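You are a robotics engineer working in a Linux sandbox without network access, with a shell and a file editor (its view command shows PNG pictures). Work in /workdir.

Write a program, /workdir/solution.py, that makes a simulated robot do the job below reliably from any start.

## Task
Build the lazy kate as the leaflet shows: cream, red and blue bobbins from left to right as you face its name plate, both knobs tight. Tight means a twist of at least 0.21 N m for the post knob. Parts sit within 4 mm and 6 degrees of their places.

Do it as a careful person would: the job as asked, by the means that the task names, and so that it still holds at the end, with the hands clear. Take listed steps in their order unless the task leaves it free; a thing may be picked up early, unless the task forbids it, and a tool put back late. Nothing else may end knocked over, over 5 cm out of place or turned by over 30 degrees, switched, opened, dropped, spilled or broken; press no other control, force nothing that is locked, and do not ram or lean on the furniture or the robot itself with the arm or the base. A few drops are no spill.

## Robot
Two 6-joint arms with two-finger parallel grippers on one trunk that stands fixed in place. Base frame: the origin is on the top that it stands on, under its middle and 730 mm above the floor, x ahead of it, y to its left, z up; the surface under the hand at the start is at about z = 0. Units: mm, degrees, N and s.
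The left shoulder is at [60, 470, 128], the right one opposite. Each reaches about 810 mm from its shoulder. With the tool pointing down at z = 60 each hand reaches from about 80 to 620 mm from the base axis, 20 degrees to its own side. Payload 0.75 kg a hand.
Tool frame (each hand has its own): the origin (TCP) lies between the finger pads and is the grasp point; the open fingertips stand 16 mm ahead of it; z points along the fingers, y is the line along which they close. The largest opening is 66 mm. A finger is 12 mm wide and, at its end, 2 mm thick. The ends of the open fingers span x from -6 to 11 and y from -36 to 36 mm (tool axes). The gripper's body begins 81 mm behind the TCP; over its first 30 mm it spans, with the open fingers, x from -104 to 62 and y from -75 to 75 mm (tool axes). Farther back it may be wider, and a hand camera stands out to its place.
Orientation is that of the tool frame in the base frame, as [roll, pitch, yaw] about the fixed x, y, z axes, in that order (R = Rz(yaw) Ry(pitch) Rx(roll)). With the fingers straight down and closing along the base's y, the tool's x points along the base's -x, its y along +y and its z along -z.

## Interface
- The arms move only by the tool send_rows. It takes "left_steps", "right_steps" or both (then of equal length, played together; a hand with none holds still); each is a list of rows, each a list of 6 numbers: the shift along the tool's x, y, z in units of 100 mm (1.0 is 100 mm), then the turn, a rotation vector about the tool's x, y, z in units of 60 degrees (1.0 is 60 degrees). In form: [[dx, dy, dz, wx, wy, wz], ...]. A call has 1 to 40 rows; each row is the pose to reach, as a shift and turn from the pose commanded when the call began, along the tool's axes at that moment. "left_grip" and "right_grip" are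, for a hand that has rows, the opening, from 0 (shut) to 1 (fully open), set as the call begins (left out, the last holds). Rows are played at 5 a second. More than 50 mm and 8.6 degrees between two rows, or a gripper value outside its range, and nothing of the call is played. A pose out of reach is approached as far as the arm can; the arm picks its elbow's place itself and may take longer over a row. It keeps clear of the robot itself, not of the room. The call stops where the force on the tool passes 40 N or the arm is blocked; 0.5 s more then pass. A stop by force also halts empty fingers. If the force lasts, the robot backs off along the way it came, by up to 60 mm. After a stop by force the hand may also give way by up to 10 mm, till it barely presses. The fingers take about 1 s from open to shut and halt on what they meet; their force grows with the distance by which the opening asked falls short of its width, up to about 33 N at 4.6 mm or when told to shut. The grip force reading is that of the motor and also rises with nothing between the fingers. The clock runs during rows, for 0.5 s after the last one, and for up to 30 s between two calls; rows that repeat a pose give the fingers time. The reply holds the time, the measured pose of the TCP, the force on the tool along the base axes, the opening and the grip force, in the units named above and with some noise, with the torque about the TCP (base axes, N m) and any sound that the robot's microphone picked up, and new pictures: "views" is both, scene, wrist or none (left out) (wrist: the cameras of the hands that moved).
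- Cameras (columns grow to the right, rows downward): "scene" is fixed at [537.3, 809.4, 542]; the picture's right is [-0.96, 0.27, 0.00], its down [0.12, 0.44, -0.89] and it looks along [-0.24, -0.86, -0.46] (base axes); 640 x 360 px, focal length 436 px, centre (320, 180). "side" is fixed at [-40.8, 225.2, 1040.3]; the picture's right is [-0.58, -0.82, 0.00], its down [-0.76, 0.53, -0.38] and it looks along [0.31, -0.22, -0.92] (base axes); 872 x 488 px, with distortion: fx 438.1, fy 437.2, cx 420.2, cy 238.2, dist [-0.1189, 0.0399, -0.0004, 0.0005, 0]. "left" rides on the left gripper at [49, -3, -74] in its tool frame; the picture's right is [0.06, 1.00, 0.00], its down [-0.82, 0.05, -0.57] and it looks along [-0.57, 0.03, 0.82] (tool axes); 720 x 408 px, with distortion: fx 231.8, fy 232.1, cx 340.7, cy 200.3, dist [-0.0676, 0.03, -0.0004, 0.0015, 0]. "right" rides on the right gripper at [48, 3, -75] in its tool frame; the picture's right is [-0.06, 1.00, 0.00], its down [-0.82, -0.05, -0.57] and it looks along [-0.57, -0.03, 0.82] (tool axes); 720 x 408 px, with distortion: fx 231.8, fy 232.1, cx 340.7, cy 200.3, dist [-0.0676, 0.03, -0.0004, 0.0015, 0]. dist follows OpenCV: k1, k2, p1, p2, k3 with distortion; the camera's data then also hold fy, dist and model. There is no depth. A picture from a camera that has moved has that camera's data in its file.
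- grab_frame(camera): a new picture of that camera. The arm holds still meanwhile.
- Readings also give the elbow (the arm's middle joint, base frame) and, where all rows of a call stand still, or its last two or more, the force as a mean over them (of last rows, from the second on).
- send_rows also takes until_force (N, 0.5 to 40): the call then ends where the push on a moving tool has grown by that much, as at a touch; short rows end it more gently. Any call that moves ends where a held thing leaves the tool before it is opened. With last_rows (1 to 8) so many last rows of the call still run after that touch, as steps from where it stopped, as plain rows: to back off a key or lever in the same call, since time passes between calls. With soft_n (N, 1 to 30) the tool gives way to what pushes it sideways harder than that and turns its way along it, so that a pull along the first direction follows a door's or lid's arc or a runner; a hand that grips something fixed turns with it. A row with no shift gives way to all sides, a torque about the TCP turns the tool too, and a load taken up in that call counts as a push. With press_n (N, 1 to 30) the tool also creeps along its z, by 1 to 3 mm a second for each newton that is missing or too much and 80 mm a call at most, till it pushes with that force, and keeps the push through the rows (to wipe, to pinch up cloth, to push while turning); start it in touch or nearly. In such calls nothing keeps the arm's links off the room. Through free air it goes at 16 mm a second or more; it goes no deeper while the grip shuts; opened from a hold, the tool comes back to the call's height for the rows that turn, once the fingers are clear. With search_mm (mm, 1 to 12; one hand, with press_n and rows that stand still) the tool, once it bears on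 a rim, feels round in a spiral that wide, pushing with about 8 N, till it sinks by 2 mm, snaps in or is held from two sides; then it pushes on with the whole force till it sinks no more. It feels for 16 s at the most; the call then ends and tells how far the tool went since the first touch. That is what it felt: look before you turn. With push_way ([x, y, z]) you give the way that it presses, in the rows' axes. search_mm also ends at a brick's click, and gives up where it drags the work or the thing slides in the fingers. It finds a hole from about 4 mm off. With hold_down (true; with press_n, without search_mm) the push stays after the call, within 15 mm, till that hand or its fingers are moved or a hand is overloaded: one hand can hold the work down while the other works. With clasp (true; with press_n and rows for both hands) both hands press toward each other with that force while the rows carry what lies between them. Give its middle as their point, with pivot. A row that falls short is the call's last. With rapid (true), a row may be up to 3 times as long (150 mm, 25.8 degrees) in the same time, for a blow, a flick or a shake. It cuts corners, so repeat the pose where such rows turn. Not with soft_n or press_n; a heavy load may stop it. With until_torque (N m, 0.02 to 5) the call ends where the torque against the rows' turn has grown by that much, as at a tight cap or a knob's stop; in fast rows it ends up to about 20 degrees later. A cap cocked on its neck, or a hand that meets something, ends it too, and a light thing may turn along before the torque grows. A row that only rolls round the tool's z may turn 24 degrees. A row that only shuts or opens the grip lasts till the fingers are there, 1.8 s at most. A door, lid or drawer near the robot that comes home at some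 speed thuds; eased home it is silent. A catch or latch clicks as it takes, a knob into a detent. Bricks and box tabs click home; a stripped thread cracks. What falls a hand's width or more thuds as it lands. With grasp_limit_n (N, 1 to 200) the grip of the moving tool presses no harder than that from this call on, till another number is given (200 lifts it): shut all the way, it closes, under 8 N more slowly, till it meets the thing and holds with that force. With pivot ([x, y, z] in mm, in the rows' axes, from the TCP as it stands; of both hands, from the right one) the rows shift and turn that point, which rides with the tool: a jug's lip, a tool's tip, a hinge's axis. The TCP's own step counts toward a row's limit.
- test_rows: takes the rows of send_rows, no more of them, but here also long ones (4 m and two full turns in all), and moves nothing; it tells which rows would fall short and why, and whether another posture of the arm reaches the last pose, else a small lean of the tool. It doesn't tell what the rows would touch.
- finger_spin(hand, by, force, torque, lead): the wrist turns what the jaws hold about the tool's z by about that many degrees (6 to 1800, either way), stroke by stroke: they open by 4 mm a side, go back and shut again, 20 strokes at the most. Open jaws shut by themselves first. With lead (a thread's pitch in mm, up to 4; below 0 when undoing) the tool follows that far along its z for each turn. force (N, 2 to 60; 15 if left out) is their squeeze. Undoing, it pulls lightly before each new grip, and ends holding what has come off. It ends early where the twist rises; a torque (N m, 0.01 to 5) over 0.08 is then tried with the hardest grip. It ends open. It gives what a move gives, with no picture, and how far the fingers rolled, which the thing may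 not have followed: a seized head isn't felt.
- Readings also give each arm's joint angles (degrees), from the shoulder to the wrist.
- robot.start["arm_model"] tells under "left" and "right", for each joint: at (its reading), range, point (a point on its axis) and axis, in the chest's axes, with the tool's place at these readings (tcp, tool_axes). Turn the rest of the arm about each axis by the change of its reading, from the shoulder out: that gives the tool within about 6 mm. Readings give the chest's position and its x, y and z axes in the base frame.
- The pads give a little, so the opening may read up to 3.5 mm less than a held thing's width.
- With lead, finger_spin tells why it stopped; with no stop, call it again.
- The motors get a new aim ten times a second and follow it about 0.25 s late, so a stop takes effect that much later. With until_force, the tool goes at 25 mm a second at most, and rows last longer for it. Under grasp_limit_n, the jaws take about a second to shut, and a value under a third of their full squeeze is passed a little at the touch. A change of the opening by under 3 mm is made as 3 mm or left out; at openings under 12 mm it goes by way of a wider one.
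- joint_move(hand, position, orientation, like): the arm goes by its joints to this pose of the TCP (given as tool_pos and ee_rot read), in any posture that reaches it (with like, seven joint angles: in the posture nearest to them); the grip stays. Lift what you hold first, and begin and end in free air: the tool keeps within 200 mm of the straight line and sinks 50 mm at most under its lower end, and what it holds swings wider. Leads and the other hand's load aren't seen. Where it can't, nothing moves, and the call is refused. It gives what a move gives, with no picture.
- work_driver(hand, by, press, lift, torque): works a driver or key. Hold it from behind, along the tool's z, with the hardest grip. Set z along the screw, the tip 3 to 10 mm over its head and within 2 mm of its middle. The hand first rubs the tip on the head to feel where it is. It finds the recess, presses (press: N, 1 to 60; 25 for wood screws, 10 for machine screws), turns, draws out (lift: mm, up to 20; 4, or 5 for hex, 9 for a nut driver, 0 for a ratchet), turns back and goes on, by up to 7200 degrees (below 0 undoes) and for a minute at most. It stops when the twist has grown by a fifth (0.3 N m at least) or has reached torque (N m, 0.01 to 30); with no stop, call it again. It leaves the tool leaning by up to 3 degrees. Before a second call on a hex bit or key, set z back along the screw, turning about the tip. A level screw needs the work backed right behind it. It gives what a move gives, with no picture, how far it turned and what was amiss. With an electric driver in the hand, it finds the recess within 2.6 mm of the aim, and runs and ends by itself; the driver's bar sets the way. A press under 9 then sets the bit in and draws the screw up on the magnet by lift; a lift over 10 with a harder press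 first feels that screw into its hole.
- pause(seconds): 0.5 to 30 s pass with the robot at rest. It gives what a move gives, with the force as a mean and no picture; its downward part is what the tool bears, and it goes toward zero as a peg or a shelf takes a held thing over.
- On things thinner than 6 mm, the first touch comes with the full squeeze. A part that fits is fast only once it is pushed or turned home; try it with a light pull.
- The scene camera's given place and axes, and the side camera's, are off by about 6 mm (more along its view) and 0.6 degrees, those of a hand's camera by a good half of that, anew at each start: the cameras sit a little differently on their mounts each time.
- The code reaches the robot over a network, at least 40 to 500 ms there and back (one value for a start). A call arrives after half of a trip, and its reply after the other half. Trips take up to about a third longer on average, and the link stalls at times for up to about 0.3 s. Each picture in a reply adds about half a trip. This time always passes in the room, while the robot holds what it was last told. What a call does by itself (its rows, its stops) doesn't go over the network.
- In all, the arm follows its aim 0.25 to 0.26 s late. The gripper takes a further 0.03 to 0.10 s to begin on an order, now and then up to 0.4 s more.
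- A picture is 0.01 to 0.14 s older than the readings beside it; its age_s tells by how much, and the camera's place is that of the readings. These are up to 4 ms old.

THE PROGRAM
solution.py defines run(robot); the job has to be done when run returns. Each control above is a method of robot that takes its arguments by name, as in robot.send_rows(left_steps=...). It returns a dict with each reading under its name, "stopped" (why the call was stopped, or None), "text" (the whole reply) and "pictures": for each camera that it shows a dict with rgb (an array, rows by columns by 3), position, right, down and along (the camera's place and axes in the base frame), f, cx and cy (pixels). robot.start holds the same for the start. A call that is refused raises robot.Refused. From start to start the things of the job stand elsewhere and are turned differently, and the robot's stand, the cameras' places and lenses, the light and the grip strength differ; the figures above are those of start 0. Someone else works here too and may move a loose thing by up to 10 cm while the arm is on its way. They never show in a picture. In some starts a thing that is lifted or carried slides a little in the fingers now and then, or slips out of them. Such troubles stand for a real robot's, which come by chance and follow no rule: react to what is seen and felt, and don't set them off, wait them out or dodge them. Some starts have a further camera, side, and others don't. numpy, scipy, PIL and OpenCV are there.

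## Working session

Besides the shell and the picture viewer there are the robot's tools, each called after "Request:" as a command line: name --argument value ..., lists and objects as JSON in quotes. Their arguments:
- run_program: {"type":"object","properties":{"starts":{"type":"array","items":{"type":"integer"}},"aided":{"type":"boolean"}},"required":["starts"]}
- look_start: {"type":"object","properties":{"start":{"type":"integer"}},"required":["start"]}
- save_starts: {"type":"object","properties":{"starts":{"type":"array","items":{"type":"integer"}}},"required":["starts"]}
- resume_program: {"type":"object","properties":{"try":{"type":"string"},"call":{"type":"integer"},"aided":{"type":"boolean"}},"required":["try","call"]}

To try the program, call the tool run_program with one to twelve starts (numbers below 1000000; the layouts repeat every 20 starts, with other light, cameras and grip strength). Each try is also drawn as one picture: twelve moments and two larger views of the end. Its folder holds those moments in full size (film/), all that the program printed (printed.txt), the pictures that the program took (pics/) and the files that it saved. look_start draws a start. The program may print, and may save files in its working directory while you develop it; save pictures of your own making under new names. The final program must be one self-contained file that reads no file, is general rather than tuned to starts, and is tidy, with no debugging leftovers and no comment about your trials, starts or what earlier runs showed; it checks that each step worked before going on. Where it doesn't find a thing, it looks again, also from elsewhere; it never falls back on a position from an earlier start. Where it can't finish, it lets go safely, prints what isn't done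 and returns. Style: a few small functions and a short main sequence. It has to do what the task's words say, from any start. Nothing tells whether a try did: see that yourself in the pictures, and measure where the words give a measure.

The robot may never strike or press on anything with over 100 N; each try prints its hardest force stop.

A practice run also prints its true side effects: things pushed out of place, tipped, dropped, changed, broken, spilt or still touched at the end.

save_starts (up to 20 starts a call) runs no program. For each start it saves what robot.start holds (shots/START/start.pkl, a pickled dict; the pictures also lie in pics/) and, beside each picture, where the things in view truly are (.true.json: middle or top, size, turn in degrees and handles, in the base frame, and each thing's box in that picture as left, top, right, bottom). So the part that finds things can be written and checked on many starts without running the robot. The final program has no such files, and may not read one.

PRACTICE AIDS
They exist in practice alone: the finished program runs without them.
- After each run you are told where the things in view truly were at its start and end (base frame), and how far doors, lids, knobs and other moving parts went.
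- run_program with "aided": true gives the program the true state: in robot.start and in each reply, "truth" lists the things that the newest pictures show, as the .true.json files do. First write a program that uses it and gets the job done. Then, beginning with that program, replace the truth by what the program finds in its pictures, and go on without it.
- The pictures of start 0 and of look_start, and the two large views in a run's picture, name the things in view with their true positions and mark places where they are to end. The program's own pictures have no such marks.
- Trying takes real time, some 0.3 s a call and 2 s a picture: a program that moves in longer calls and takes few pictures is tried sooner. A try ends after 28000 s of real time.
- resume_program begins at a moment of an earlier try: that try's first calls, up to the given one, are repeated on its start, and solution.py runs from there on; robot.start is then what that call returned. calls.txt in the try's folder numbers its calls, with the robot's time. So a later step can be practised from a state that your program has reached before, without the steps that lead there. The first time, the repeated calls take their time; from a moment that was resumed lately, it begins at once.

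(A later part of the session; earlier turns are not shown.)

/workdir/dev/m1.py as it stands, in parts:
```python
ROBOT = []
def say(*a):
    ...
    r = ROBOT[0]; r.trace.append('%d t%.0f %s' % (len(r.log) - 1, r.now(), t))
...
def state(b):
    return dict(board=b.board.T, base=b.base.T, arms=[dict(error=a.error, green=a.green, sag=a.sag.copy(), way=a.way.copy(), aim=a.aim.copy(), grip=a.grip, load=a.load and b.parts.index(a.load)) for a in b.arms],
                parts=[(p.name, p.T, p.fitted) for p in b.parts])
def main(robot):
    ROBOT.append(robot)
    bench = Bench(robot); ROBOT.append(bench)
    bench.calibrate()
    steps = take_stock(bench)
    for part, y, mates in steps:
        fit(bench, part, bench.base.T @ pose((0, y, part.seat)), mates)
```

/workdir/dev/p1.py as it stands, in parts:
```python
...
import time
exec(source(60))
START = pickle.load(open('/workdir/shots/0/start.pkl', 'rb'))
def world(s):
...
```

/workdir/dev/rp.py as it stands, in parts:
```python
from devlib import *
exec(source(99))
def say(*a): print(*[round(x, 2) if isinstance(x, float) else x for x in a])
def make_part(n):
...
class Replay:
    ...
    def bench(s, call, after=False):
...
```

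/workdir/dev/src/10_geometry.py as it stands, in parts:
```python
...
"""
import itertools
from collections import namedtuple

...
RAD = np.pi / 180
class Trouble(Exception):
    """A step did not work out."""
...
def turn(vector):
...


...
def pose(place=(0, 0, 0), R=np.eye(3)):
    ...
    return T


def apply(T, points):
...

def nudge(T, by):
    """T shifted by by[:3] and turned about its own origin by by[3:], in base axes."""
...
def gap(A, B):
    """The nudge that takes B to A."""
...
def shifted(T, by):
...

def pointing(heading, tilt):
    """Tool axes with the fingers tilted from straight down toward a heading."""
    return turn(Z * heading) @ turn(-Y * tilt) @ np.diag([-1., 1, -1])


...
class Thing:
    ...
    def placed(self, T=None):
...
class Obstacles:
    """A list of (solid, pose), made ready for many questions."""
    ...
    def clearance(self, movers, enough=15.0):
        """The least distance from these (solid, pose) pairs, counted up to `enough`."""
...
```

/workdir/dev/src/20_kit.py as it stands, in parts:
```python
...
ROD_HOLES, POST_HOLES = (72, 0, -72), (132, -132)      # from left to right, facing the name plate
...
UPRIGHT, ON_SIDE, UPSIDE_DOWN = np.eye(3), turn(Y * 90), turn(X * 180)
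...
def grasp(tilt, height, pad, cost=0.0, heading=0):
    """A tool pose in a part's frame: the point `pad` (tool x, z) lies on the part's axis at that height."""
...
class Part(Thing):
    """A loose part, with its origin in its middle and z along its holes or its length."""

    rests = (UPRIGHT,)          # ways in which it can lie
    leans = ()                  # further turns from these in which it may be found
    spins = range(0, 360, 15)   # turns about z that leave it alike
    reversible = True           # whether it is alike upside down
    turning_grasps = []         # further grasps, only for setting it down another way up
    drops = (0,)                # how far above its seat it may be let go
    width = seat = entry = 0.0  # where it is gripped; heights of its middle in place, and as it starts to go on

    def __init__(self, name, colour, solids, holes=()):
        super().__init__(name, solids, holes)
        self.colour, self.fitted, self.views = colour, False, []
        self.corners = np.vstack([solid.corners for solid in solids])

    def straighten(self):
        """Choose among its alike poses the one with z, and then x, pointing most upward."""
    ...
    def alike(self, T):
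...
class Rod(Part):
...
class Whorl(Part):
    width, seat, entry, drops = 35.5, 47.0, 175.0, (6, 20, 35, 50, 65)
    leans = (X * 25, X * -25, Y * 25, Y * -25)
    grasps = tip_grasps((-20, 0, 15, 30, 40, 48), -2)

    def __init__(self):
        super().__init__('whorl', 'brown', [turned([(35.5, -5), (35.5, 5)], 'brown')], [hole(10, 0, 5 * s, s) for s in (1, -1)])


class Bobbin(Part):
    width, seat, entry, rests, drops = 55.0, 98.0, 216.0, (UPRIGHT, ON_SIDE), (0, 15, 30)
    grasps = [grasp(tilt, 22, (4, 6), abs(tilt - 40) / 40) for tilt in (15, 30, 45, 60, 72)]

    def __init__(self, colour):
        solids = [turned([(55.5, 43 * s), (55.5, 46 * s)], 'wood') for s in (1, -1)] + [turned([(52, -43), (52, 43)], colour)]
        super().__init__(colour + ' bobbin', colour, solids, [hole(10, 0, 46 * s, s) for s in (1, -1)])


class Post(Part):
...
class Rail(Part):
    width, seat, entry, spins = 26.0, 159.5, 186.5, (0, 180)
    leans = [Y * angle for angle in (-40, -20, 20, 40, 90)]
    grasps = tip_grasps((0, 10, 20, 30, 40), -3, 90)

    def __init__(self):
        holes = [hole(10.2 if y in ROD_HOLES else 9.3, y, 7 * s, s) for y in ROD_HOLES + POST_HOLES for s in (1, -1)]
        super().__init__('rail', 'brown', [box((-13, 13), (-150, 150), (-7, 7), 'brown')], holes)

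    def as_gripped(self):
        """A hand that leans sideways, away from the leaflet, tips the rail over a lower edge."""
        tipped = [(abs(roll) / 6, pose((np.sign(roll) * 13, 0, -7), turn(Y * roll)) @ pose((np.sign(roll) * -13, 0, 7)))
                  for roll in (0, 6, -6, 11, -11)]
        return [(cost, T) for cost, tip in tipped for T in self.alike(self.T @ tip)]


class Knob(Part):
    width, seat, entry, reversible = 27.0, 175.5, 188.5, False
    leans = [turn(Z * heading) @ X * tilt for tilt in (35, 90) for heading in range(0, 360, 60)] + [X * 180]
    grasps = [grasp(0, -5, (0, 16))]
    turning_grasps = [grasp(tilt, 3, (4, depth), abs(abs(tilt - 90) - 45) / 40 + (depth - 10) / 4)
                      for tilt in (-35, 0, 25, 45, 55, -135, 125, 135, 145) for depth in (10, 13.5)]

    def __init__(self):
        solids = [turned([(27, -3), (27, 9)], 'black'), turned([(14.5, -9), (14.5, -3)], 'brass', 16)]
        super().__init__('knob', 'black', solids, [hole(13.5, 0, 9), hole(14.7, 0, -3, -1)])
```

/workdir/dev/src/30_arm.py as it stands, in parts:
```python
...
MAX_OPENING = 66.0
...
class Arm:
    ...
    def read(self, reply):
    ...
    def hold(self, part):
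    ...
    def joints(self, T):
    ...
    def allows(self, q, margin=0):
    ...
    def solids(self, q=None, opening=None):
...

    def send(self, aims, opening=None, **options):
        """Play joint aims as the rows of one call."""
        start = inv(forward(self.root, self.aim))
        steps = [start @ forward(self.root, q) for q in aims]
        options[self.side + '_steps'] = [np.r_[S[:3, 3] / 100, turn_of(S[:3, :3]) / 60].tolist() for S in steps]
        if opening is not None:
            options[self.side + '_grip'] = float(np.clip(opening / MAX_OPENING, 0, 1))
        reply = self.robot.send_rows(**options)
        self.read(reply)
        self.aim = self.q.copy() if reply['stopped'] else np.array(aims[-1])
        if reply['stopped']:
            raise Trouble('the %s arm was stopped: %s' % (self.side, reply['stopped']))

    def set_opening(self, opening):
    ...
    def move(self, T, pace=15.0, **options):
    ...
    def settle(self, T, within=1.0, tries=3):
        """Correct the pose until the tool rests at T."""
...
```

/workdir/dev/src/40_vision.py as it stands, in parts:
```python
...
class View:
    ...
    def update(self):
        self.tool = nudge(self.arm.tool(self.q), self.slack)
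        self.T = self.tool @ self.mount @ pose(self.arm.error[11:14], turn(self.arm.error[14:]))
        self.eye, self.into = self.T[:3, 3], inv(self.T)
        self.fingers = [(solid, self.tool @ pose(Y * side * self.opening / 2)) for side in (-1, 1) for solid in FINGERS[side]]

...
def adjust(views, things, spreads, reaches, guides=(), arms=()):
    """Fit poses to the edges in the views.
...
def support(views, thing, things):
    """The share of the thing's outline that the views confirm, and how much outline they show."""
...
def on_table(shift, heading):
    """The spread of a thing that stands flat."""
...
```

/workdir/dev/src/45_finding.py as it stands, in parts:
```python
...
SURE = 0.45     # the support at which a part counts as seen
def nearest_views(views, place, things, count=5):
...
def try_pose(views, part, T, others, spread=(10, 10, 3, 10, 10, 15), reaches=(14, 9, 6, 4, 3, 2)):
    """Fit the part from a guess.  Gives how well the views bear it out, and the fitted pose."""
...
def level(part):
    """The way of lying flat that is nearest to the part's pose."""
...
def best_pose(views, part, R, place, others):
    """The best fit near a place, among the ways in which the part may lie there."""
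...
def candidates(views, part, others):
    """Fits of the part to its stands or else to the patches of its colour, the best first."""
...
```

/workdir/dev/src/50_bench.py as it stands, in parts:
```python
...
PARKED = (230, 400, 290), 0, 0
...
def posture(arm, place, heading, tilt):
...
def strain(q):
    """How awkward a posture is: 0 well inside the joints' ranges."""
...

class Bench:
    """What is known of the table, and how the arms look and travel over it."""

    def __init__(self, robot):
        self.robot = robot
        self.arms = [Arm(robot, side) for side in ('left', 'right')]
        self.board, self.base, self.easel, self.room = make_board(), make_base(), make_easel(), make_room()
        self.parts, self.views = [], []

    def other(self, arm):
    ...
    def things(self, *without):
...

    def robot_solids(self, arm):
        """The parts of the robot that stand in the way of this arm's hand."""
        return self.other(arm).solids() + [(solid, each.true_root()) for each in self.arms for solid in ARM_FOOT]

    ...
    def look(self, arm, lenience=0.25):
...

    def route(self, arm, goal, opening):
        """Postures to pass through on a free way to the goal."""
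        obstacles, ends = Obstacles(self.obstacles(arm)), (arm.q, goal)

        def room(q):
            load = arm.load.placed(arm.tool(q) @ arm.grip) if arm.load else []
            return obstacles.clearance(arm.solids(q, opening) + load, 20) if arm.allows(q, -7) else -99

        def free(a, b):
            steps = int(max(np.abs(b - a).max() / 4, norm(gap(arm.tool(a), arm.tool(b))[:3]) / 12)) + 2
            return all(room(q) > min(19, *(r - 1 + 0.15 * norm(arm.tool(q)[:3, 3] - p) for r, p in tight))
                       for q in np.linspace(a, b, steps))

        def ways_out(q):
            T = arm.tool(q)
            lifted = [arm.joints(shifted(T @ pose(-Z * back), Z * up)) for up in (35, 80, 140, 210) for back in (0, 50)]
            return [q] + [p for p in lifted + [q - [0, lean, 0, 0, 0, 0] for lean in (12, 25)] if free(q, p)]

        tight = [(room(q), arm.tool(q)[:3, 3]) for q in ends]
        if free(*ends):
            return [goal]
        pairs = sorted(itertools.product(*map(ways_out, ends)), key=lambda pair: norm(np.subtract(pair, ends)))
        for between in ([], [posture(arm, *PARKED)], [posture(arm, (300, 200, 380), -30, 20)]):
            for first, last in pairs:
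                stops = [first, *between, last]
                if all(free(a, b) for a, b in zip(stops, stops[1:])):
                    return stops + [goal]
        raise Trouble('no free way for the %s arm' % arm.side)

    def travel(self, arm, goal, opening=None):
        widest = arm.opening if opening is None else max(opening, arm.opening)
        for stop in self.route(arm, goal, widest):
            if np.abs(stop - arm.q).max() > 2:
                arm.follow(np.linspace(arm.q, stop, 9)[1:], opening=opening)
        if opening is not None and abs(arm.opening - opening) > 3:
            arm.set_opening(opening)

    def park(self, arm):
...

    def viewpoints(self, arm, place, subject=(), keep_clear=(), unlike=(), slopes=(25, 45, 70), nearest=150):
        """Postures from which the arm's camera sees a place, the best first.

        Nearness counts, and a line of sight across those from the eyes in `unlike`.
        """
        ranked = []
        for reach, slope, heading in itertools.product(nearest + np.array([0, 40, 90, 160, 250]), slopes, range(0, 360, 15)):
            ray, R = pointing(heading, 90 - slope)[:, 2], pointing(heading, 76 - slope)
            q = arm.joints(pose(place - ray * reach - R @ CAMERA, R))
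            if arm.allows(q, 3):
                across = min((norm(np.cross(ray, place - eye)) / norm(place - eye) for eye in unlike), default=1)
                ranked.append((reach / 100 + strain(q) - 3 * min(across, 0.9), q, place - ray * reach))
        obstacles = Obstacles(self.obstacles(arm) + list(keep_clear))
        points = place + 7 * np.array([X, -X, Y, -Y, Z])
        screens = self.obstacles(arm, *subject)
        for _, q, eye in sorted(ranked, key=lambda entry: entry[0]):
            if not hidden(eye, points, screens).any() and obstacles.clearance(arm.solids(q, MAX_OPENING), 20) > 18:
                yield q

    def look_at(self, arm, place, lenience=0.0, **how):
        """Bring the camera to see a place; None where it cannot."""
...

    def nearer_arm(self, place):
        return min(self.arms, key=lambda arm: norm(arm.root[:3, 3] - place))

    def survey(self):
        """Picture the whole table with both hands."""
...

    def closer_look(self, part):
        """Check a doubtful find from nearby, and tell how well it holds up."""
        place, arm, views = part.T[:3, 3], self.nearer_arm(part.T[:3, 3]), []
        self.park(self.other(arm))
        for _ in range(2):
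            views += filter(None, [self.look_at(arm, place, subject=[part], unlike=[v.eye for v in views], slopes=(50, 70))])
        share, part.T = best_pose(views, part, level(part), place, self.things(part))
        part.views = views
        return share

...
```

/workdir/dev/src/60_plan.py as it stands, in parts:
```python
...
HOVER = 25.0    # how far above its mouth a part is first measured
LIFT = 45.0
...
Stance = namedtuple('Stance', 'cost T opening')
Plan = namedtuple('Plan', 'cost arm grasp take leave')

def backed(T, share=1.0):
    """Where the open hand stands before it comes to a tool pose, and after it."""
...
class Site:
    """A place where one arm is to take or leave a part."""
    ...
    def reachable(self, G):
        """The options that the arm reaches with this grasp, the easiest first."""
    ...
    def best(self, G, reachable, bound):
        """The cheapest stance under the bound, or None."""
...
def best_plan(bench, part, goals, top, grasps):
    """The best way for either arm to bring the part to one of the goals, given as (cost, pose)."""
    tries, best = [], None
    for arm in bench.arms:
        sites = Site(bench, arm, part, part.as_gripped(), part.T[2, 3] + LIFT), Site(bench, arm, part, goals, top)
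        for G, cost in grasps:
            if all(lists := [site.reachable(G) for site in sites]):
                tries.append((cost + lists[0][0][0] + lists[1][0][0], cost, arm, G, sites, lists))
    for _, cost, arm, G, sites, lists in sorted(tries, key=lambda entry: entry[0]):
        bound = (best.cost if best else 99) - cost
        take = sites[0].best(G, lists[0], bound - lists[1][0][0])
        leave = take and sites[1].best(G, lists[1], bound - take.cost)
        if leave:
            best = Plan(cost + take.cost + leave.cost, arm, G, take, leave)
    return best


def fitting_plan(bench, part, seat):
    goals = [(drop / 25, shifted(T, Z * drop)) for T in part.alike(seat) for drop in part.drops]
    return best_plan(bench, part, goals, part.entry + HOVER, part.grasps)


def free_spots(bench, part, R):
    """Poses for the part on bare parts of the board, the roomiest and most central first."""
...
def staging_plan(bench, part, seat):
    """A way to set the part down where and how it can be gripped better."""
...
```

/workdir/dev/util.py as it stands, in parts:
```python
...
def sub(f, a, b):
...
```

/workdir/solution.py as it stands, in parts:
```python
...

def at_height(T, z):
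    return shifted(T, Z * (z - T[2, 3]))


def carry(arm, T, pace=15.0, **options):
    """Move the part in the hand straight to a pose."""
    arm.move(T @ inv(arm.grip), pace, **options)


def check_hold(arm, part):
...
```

```bash
cd /workdir/dev; export OMP_NUM_THREADS=1; python3 - <<'E'
from util import sub
sub('10_geometry.py', 'import itertools\n', 'import heapq\nimport itertools\n')
sub('10_geometry.py', '''def pointing(heading, tilt):''', '''def at_height(T, z):
    return shifted(T, Z * (z - T[2, 3]))


def heading_of(way):
    return np.arctan2(way[1], way[0]) / RAD


def pointing(heading, tilt):''')
s = open('src/50_bench.py').read()
a, b = s.index('    def route('), s.index('    def travel(')
s = s[:a] + '''    def route(self, arm, goal, opening):
        """Postures to pass through on a free way to the goal, as far from everything as can be had."""
        obstacles = Obstacles(self.obstacles(arm))

        def room(q):
            load = arm.load.placed(arm.tool(q) @ arm.grip) if arm.load else []
            return obstacles.clearance(arm.solids(q, opening) + load, 20) if arm.allows(q, -7) else -99

        def roomy(q):
            return room(q) > min(margin, *(r - 1 + 0.15 * norm(arm.tool(q)[:3, 3] - p) for r, p in ends))

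        def free(a, b):
            steps = int(max(np.abs(b - a).max() / 4, norm(gap(arm.tool(a), arm.tool(b))[:3]) / min(margin + 2, 12))) + 2
            postures = np.linspace(a, b, steps)
            return all(map(roomy, np.vstack([postures[2::5], postures])))

        ends = [(room(q), arm.tool(q)[:3, 3]) for q in (arm.q, goal)]
        stops = [*ways_out(arm, arm.q), *ways_out(arm, goal), posture(arm, *PARKED), posture(arm, (300, 200, 380), -30, 20)]
        for margin in (19, 10, 4):
            if path := shortest_path([arm.q, goal, *filter(roomy, stops)], free):
                return path
        raise Trouble('no free way for the %s arm' % arm.side)

''' + s[b:]
s = s.replace('''class Bench:''', '''def ways_out(arm, q):
    """Postures above and behind one."""
    T = arm.tool(q)
    lifted = [arm.joints(shifted(T @ pose(-Z * back), Z * up)) for up in (30, 75, 135, 210) for back in (0, 50)]
    return lifted + [p - [0, lean, 0, 0, 0, 0] for p in (q, lifted[3]) for lean in (12, 25)]


def shortest_path(nodes, free):
    """The nodes after the first on the shortest free way to the second, or None."""
    queue, reached = [(0, 0, [0])], set()
    while queue:
        _, length, path = heapq.heappop(queue)
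        last = nodes[path[-1]]
        if path[-1] in reached or (length and not free(nodes[path[-2]], last)):
            continue
        if path[-1] == 1:
            return [nodes[k] for k in path[1:]]
        reached.add(path[-1])
        for k, node in enumerate(nodes):
            further = length + norm(node - last) + 5
            heapq.heappush(queue, (further + norm(nodes[1] - node), further, path + [k]))


class Bench:''')
open('src/50_bench.py', 'w').write(s)
sub('50_bench.py', "Nearness counts, and a line of sight across those from the eyes in `unlike`.", "Nearness counts, and a line of sight across the headings in `unlike`.")
sub('50_bench.py', """                across = min((norm(np.cross(ray, place - eye)) / norm(place - eye) for eye in unlike), default=1)
                ranked.append((reach / 100 + strain(q) - 3 * min(across, 0.9), q, place - ray * reach))""",
"""                across = sum(min(abs(np.sin((heading - other) * RAD)), 0.8) for other in unlike)
                ranked.append((reach / 100 + strain(q) - 4 * across, q, place - ray * reach))""")
s = open('src/50_bench.py').read().replace("unlike=[v.eye for v in views]", "unlike=[v.heading for v in views]"); open('src/50_bench.py', 'w').write(s)
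sub('40_vision.py', "self.eye, self.into = self.T[:3, 3], inv(self.T)", "self.eye, self.into, self.heading = self.T[:3, 3], inv(self.T), heading_of(self.T[:3, 2])")
sub('50_bench.py', '''    def robot_solids(self, arm):''', '''    def seat(self, part, y):
        """Where the part is to end, that far to the left of the base's middle."""
        return self.base.T @ pose((0, y, part.seat))

    def mates(self, part, y):
        """The fitted rods or posts that the part goes onto."""
        return [each for each in self.parts if each.fitted and each.name == part.onto
                and norm((each.T - self.seat(part, y))[:2, 3]) < part.corners[:, 1].max()]

    def robot_solids(self, arm):''')
sub('20_kit.py', "    drops = (0,)                # how", "    onto = None                 # the kind of part that it is put onto\n    drops = (0,)                # how")
sub('20_kit.py', "width, seat, entry, drops = 35.5, 47.0, 175.0, (6, 20, 35, 50, 65)", "width, seat, entry, onto, drops = 35.5, 47.0, 175.0, 'rod', (6, 20, 35, 50, 65)")
sub('20_kit.py', "width, seat, entry, rests, drops = 55.0, 98.0, 216.0, (UPRIGHT, ON_SIDE), (0, 15, 30)", "width, seat, entry, onto, rests, drops = 55.0, 98.0, 216.0, 'rod', (UPRIGHT, ON_SIDE), (0, 15, 30)")
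sub('20_kit.py', "width, seat, entry, spins = 26.0, 159.5, 186.5, (0, 180)", "width, seat, entry, onto, spins = 26.0, 159.5, 186.5, 'post', (0, 180)")
sub('20_kit.py', "width, seat, entry, reversible = 27.0, 175.5, 188.5, False", "width, seat, entry, onto, reversible = 27.0, 175.5, 188.5, 'post', False")
sub('60_plan.py', '''def fitting_plan(bench, part, seat):
    goals = [(drop / 25, shifted(T, Z * drop)) for T in part.alike(seat) for drop in part.drops]
    return best_plan(bench, part, goals, part.entry + HOVER, part.grasps)
''', '''def seat_goals(part, seat):
    return [(drop / 25, shifted(T, Z * drop)) for T in part.alike(seat) for drop in part.drops]


def fitting_plan(bench, part, seat):
    return best_plan(bench, part, seat_goals(part, seat), part.entry + HOVER, part.grasps)


def leaving_stance(bench, arm, goals, top):
    """The best of the goals for the part in the hand as it is gripped now, or None."""
    site, G = Site(bench, arm, arm.load, goals, top), inv(arm.grip)
    return site.best(G, site.reachable(G), 99)
''')
sub('60_plan.py', "'cost arm grasp take leave'", "'cost part arm grasp take leave'")
sub('60_plan.py', "leave.cost, arm, G, take, leave)", "leave.cost, part, arm, G, take, leave)")
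sub('30_arm.py', '''    def send(self, aims, opening=None, **options):
        """Play joint aims as the rows of one call."""''', '''    def send(self, aims, opening=None, **options):
        """Play joint aims as the rows of one call.  Gives the reply."""''')
sub('30_arm.py', """        if reply['stopped']:
            raise Trouble('the %s arm was stopped: %s' % (self.side, reply['stopped']))
""", """        if reply['stopped'] and not ('until_torque' in options and 'torque' in reply['stopped']):
            raise Trouble('the %s arm was stopped: %s' % (self.side, reply['stopped']))
        return reply

    def roll(self, angle, pace, **options):
        \"\"\"Turn the last joint alone, by `pace` degrees a row, and rest there.  Gives the reply.\"\"\"
        angles = np.linspace(self.aim[5], angle, int(abs(angle - self.aim[5]) / pace) + 2)[1:]
        return self.send([np.r_[self.aim[:5], a] for a in (*angles, angle, angle, angle)], **options)
""")
E
cat > src/70_work.py <<'E'
# ---------------------------------------------------------------- taking and leaving

def carry(arm, T, pace=15.0, **options):
    """Move the part in the hand straight to a pose."""
    arm.move(T @ inv(arm.grip), pace, **options)


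def holds(arm, part):
    return -5.5 < arm.opening - part.width < 3


def check_hold(arm, part):
    if not holds(arm, part):
        raise Trouble('the %s is not in the %s hand' % (part.name, arm.side))


def confirm(bench, arm, part):
    """Refit a loose part with a picture from where the hand is.  Gives the correction."""
    before, others, view = part.T, bench.things(part), bench.look(arm)
    try_pose([view] + nearest_views(part.views, before[:3, 3], others, 3), part, before, others, (3, 3, 1, 3, 3, 3), (12, 8, 5, 3, 2))
    share, count = support([view], part, others + [part])
    say('confirm', part.name, share, count, gap(part.T, before))
    if share < 0.42 or count < 15:
        part.T = before
        raise Trouble('the %s is not where it was' % part.name)
    return part.T @ inv(before)


def pick_up(bench, plan):
    """Grip the part and lift it; False if it lies so differently that the plan no longer holds."""
    part, arm, stance = plan.part, plan.arm, plan.take
    bench.travel(arm, arm.joints(backed(stance.T @ plan.grasp)), stance.opening)
    source = confirm(bench, arm, part) @ stance.T
    if norm(gap(source, stance.T)[:3]) > 5 or norm((source - stance.T)[:3, 2]) > 0.15:
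        return False
    tool = source @ plan.grasp
    arm.move(backed(tool, 0.2), 12)
    arm.settle(backed(tool, 0.2), 1.5, 2)
    arm.move(tool, 5, touching=True)
    miss = gap(tool, arm.tool())
    arm.set_opening(0)
    say('grip', miss, arm.opening)
    check_hold(arm, part)
    arm.load, arm.grip = part, pose(apply(inv(arm.tool()), source[:3, 3]) * (1, 0, 1), plan.grasp[:3, :3].T)
    arm.move(shifted(arm.tool(), Z * LIFT), 7)
    check_hold(arm, part)
    return True


def let_go(arm, opening):
    arm.load = None
    arm.set_opening(opening)
    arm.move(backed(arm.tool()), 10)


def set_down(bench, arm, stance):
    part = arm.load
    bench.travel(arm, arm.joints(shifted(stance.T, Z * LIFT) @ inv(arm.grip)))
    measure(bench, arm, [bench.look(arm)])
    carry(arm, shifted(stance.T, Z * 8))
    carry(arm, shifted(stance.T, Z * -2), 4, touching=True)
    let_go(arm, stance.opening)
    part.T, part.views = stance.T, [bench.look(arm)]


def put_aside(bench, arm):
    """Set the part in the hand down on the board, if its grip allows that."""
    part = arm.load
    spots = [spot for R in part.rests for spot in free_spots(bench, part, R)[:16]]
    goals = [(0, T) for spot in spots for T in part.alike(spot)]
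    if goals and (stance := leaving_stance(bench, arm, goals, spots[0][2, 3] + LIFT)):
        set_down(bench, arm, stance)


def draw_nearer(bench, rail):
    """Draw a rail that lies too near the leaflet toward the robot with the open fingertips."""
    across = np.cross(rail.T[:3, 1], Z)
    across *= np.sign(across[0]) / norm(across)
    edge = max(apply(rail.T, rail.corners * (1, 0, 1)), key=lambda point: point[2] + 0.4 * point @ across)
    pull = across * max(apply(inv(bench.board.T), rail.T[:3, 3])[0] - 120, 20)
    for tilt, slide in itertools.product((30, 37, 44, 51), (0, 35, -35)):
        tip = edge + across * 6 - Z * 4 + rail.T[:3, 1] * slide
        start = pose(tip, pointing(heading_of(across), tilt)) @ pose((-9, 0, -16))
        for arm in sorted(bench.arms, key=lambda arm: norm(arm.root[:3, 3] - tip)):
            site = Site(bench, arm, rail, [(0, shifted(rail.T, Z * 3))], 0)
            if min(site.room(T, 0, MAX_OPENING) for T in (start, shifted(start, -pull))) > 3:
                bench.park(bench.other(arm))
                bench.travel(arm, arm.joints(backed(start)), MAX_OPENING)
                confirm(bench, arm, rail)
                arm.move(shifted(start, Z * 8), 10)
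                arm.move(shifted(start, Z * -4), 4, touching=True)
                say('press', gap(arm.tool(), start), tilt, slide)
                arm.move(shifted(start, Z * -4 - pull - across * 2), 4, touching=True)
                say('pulled', gap(arm.tool(), shifted(start, -pull)))
                arm.move(shifted(arm.tool(), Z * 15), 5)
                arm.move(backed(arm.tool()))
                rail.T = shifted(rail.T, -pull)
                return bench.find_again(rail)
    raise Trouble('no hand gets at the rail')


# ---------------------------------------------------------------- fitting

def measure(bench, arm, views, mates=()):
    """Fit the part in the hand, the base and the part's mates.  Gives how well the views agree."""
    part, tool, base = arm.load, arm.tool(), bench.base.T
    held, others = part.T, bench.things(part)
    pad = apply(tool, (4, 0, 10))
    spread = block_diag(tool[:3, :3], tool[:3, :3]) * (5, 1, 5, 1, 8, 1)
    spread[:3, 4] = np.cross(spread[3:, 4] * RAD, held[:3, 3] - pad)
    fits = []
    for drop, swing in itertools.product((0, 10), (0, 12, -12, 25, -25)):
        guess = pose(pad - Z * drop, turn(tool[:3, 1] * swing)) @ shifted(held, -pad)
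        share, T = try_pose(views, part, guess, others, spread, (14, 10, 7, 5, 3, 2))
        fits.append((share - 0.05 * bool(fits), T))
        if fits[0][0] > 0.6:
            break
    part.T = max(fits, key=lambda fit: fit[0])[1]
    spreads = {part: spread, bench.base: on_table(0.7, 0.2), **{mate: (0.8, 0.8, 0.5, 0.6, 0.6, 0.5) for mate in mates}}
    adjust(views, others + [part], spreads, (8, 5, 3, 2, 2))
    for each in bench.parts:
        if each.fitted and each not in mates:
            each.T = bench.base.T @ inv(base) @ each.T
    arm.hold(part)
    share = support(views, part, others + [part])[0]
    say('measure', share, len(fits), gap(part.T, held), 'base', gap(bench.base.T, base)[[0, 1, 5]], support(views, bench.base, others + [part])[0])
    return share


def lined_up(bench, part, y):
    """The seat as the mates truly stand, turned as nearly like the part as may be."""
    seat, mates = bench.seat(part, y), bench.mates(part, y)
    if mates:
        tops = np.array([apply(mate.T, Z * 77) for mate in mates])
        seat = pose((*tops.mean(0)[:2], seat[2, 3]), seat[:3, :3])
        if len(mates) > 1:
            seat[:3, :3] = turn(Z * (heading_of(tops[0] - tops[1]) + 90))
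    seat = min(part.alike(seat), key=lambda T: norm(gap(T, part.T)[3:]))
    return nudge(seat, np.r_[0, 0, 0, 0, 0, gap(part.T, seat)[5]]) if len(part.spins) > 4 else seat


def watch(bench, arm, y, stance, headings):
    """Bring the other hand's camera to see, from the side, where the part is to go in."""
    part, mates = arm.load, bench.mates(arm.load, y)
    down = stance.T @ inv(arm.grip)
    ways = [at_height(down, z) for z in np.linspace(down[2, 3], arm.tool()[2, 3], 4)] + [backed(down)]
    swept = [pair for T in ways for pair in arm.solids(arm.joints(T), MAX_OPENING)]
    mouth = np.r_[stance.T[:2, 3], part.entry + part.corners[:, 2].min() + 3]
    unlike = [heading_of(down[:3, 1]) - 90] * 2 + headings[-1:]
    return bench.look_at(bench.other(arm), mouth, 0.25, subject=[part, bench.base, *mates], keep_clear=swept, unlike=unlike, slopes=(15, 30, 45))


def line_up(bench, arm, y, stance, headings):
    """Bring the part in the hand to just above its mouth; False if it has slid or is not seen well."""
    part, helper, grip = arm.load, bench.other(arm), arm.grip
    side = watch(bench, arm, y, stance, headings)
    say('watch', side and side.eye, side and side.heading - heading_of(arm.tool()[:3, 1]) + 90)
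    headings += [side.heading] if side else []
    for moves in range(5):
        check_hold(arm, part)
        before = part.T
        share = measure(bench, arm, [bench.look(arm)] + ([bench.look(helper) if moves else side] if side else []), bench.mates(part, y))
        if share < 0.35 or norm(gap(arm.grip, grip)[3:]) > 6 or norm(gap(arm.grip, grip)[:3]) > 10:
            return False
        hover = at_height(lined_up(bench, part, y), part.entry + 4)
        if moves and norm(gap(part.T, before)[:3]) < 1.5 and norm(gap(hover, part.T)[:2]) < 0.6 + 0.2 * moves:
            break
        carry(arm, hover, 8)
        arm.settle(hover @ inv(arm.grip), 0.8)
    return True


def lower(bench, arm, y, stance):
    """Slide the part home from just above its mouth and let go; False if it sticks."""
    part = arm.load
    goal = lined_up(bench, part, y)
    carry(arm, at_height(goal, part.entry - 9), 3, touching=True)
    say('enter', gap(part.T, at_height(goal, part.entry - 9)))
    if part.T[2, 3] > part.entry - 4.5:
        return False
    height = stance.T[2, 3]
    bottom = pose((*bench.seat(part, y)[:2, 3], height - 3 * (height <= part.seat)), goal[:3, :3])
    carry(arm, bottom, 7, touching=True)
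    say('bottom', gap(part.T, bottom), height - part.seat)
    if part.T[2, 3] > height + (4 if height <= part.seat else 15):
        return False
    let_go(arm, stance.opening)
    return True


def twist_of(arm, reply):
    """The torque with which the thing in the hand resists a clockwise turn."""
    return -np.dot(reply[arm.side + '_wrist_torque'], arm.tool()[:3, 2])


def tighten(arm, slack):
    """Turn on in small steps until the twist is TIGHT over that of a free knob; False at the wrist's end."""
    passed = 0
    while arm.aim[5] < STROKE and passed < 2:
        twist = twist_of(arm, arm.roll(arm.aim[5] + (1 if passed else 4), 5)) - slack
        say('twist', arm.q[5], twist * 100)
        passed = passed + 1 if twist > TIGHT else 0
    return passed == 2


def screw_on(bench, arm, y, stance):
    """Start the knob on its stud and turn it down, stroke by stroke, until it is tight."""
    knob = arm.load
    goal = lined_up(bench, knob, y)
    carry(arm, at_height(goal, knob.entry - 10), 3, touching=True)
    say('on stud', gap(knob.T, goal)[:3])
    bench.park(bench.other(arm))
    arm.roll(STROKE, 12, until_torque=0.25)
    say('started', gap(knob.T, goal)[:3])
    if knob.T[2, 3] > knob.entry - 4.5:
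        return False
    arm.load, free = None, []
    for _ in range(14):
        arm.set_opening(stance.opening)
        arm.roll(-STROKE, 20)
        arm.settle(pose(goal[:3, 3] + Z * 13, pointing(heading_of(arm.tool()[:3, 1]) - 90, 0)), 1.2, 2)
        arm.set_opening(0)
        check_hold(arm, knob)
        reply = arm.roll(STROKE, 12, until_torque=0.15)
        say('stroke', arm.q[5], twist_of(arm, reply) * 100, arm.tool()[:3, 3] - goal[:3, 3])
        if not reply['stopped']:
            free.append(twist_of(arm, reply))
        elif tighten(arm, np.clip(np.median(free or [0.05]), 0, 0.15)):
            knob.T = goal
            let_go(arm, stance.opening)
            return True
    raise Trouble('a knob does not come tight')


def insert(bench, arm, y):
    """Put the part in the hand into or onto its place."""
    part, headings = arm.load, []
    for _ in range(5):
        bench.park(bench.other(arm))
        stance = leaving_stance(bench, arm, seat_goals(part, bench.seat(part, y)), part.entry + HOVER)
        if not stance:
            break
        bench.travel(arm, arm.joints(at_height(stance.T, part.entry + HOVER) @ inv(arm.grip)))
        if line_up(bench, arm, y, stance, headings) and (screw_on if part.name == 'knob' else lower)(bench, arm, y, stance):
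            return
        carry(arm, at_height(part.T, part.entry + HOVER), 7)
    raise Trouble('the %s does not go into its place' % part.name)


def is_seated(bench, part, y, views):
    """Whether the views show the part in its place."""
    seat = lined_up(bench, part, y)
    share, T = try_pose(views, part, seat, bench.things(part), (1, 1, 3, 1, 1, 1), (9, 6, 4, 3, 2))
    say('seated', share, gap(T, seat))
    part.fitted = share > SURE and norm(gap(T, seat)[:2]) < 3.5 and abs(gap(T, seat)[2]) < 3
    return part.fitted


# ---------------------------------------------------------------- the job

STROKE = 150    # the wrist turns from -STROKE to STROKE degrees
TIGHT = 0.34    # N m; well over the 0.21 that is asked for
STEPS = ([('rod', y) for y in ROD_HOLES] + [('whorl', y) for y in ROD_HOLES]
         + list(zip(('cream bobbin', 'red bobbin', 'blue bobbin'), ROD_HOLES))
         + [('post', y) for y in POST_HOLES] + [('rail', 0)] + [('knob', y) for y in POST_HOLES])


def take_stock(bench):
    """Find every part, and bring the rail within reach while there is still room for that."""
    rail = Rail()
    bobbins = [Bobbin(colour) for colour in ('red', 'blue', 'cream')]
    for part in [Post(), Post(), Rod(), Rod(), Rod(), *bobbins, rail, Whorl(), Whorl(), Whorl(), Knob(), Knob()]:
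        if not bench.find(part, bench.views):
            bench.search(part)
    for _ in range(3):
        if not fitting_plan(bench, rail, bench.seat(rail, 0)):
            draw_nearer(bench, rail)


def choose(bench, name, y):
    """A plan for a loose part of this name, and whether it leads to the seat or only to a better place."""
    parts = sorted((part for part in bench.parts if part.name == name and not part.fitted),
                   key=lambda part: norm((part.T - bench.seat(part, y))[:2, 3]))
    if plans := [plan for part in parts if (plan := fitting_plan(bench, part, bench.seat(part, y)))]:
        return min(plans, key=lambda plan: plan.cost), True
    for part in parts:
        if plan := staging_plan(bench, part, bench.seat(part, y)):
            return plan, False
    if name != 'rail':
        raise Trouble('a %s lies where no hand can grip it' % name)
    draw_nearer(bench, parts[0])
    return choose(bench, name, y)


def recover(bench, part, y):
    """Sort things out after a mishap with this part."""
    for arm in bench.arms:
        if arm.load and not holds(arm, part):
            arm.load = None
        if not arm.load and arm.opening < part.width + 5:
            let_go(arm, min(part.width + 12, MAX_OPENING))
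    for arm in bench.arms:
        if arm.load:
            if norm((part.T - bench.seat(part, y))[:2, 3]) < 15:
                carry(arm, at_height(part.T, part.entry + HOVER), 7)
            bench.park(bench.other(arm))
            return put_aside(bench, arm)
    place, seat = part.T, bench.seat(part, y)
    if norm((place - seat)[:2, 3]) > 15 or not is_seated(bench, part, y, bench.look_round(seat[:3, 3], [part, *bench.mates(part, y)], slopes=(25, 45))):
        part.T = place
        bench.find_again(part)


def fit(bench, name, y):
    """One step of the leaflet, tried again after mishaps."""
    part, troubled = None, False
    for _ in range(10):
        try:
            if troubled and part:
                recover(bench, part, y)
            troubled, arm = False, next((arm for arm in bench.arms if arm.load), None)
            if not arm:
                bench.park_both()
                if part and part.fitted:
                    return
                plan, direct = choose(bench, name, y)
                part, arm = plan.part, plan.arm
                say('PLAN', part.name, direct, plan.arm.side, plan.cost, part.T[:3, 3])
                if not pick_up(bench, plan):
                    continue
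                if not direct:
                    set_down(bench, arm, plan.leave)
                    continue
            insert(bench, arm, y)
            troubled = not is_seated(bench, part, y, [bench.look(each) for each in bench.arms])
        except Trouble as trouble:
            say('TROUBLE', trouble)
            troubled = True
    raise Trouble('the %s could not be fitted' % name)
E
python3 - <<'E'
from util import sub
s = open('src/50_bench.py').read()
s = s[:s.index("    def closer_look")] + '''    def look_round(self, place, subject=(), count=2, **how):
        """Views of a place from different sides."""
        views = []
        self.park_both()
        for arm in sorted(self.arms, key=lambda arm: norm(arm.root[:3, 3] - place)):
            while len(views) < count and (view := self.look_at(arm, place, subject=subject, unlike=[v.heading for v in views], **how)):
                views.append(view)
            self.park(arm)
        return views

    def closer_look(self, part):
        """Check a doubtful find from nearby, and tell how well it holds up."""
        part.views = self.look_round(part.T[:3, 3], [part], slopes=(50, 70))
        share, part.T = best_pose(part.views, part, level(part), part.T[:3, 3], self.things(part))
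        say('closer', part.name, share, part.T[:3, 3], part.T[2, 2])
        return share

    def find(self, part, views):
        """Search the views for a part, and add it to the known things."""
        self.parts = [each for each in self.parts if each is not part]
        fits = candidates(views, part, self.things())
        self.parts.append(part)
        for share, part.T in fits[:3]:
            part.views = views
            if share > SURE or (share > 0.2 and self.closer_look(part) > SURE):
                part.straighten()
                say('found', part.name, share, part.T[:3, 3], part.T[2, 2])
                return True
        self.parts.remove(part)
        return False

    def search(self, part):
        """Look for a part all over the table."""
        self.park_both()
        self.survey()
        if not self.find(part, self.views):
            raise Trouble('a %s is nowhere to be seen' % part.name)

    def find_again(self, part):
        """Look for a part that is no longer where it was: first round about there, then everywhere."""
        self.parts = [each for each in self.parts if each is not part]
        if not self.find(part, self.look_round(np.r_[part.T[:2, 3], 50], count=3, slopes=(55, 75), nearest=240)):
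            self.search(part)


'''
s = s.replace('''    def nearer_arm(self, place):
        return min(self.arms, key=lambda arm: norm(arm.root[:3, 3] - place))

''', '').replace('''    def viewpoints(''', '''    def park_both(self):
        for arm in sorted(self.arms, key=lambda arm: arm.opening, reverse=True):
            self.park(arm)

    def viewpoints(''')
open('src/50_bench.py', 'w').write(s)
s = open('m1.py').read()
s = s[:s.index('    steps = ')] + '''    take_stock(bench)
    for name, y in STEPS:
        fit(bench, name, y)
    print('done')
'''
s = s.replace("load=a.load and b.parts.index(a.load))", "load=b.parts.index(a.load) if a.load in b.parts else None)")
open('m1.py', 'w').write(s)
sub('p1.py', "exec(source(60))", "exec(source(99))\ndef say(*a): pass")
E
python3 build.py m1.py; python3 - <<'E'
import sys; sys.path.insert(0, '/workdir/dev')
from p1 import *
class Stop(Exception): pass
for s in (6, 7, 9, 17):
    b = world(s); rail = [p for p in b.parts if p.name == 'rail'][0]
    def tr(arm, q, o=None):
        if o == 66 and np.abs(q - arm.q).max() > 3: t = time.time(); print(s, arm.side, arm.tool(q)[:3, 2], len(b.route(arm, q, 66)), time.time() - t); raise Stop
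    b.travel = tr
    try: draw_nearer(b, rail)
    except Stop: pass
    except Trouble as t: print(s, t)
E
```

```text
6 right [ 0.6 -0.  -0.8] 2 0.11442995071411133
7 left [ 0.6  -0.05 -0.8 ] 2 0.13858962059020996
9 right [ 0.49 -0.08 -0.87] 1 0.03741645812988281
17 left [ 0.6  -0.01 -0.8 ] 2 0.15021991729736328
```

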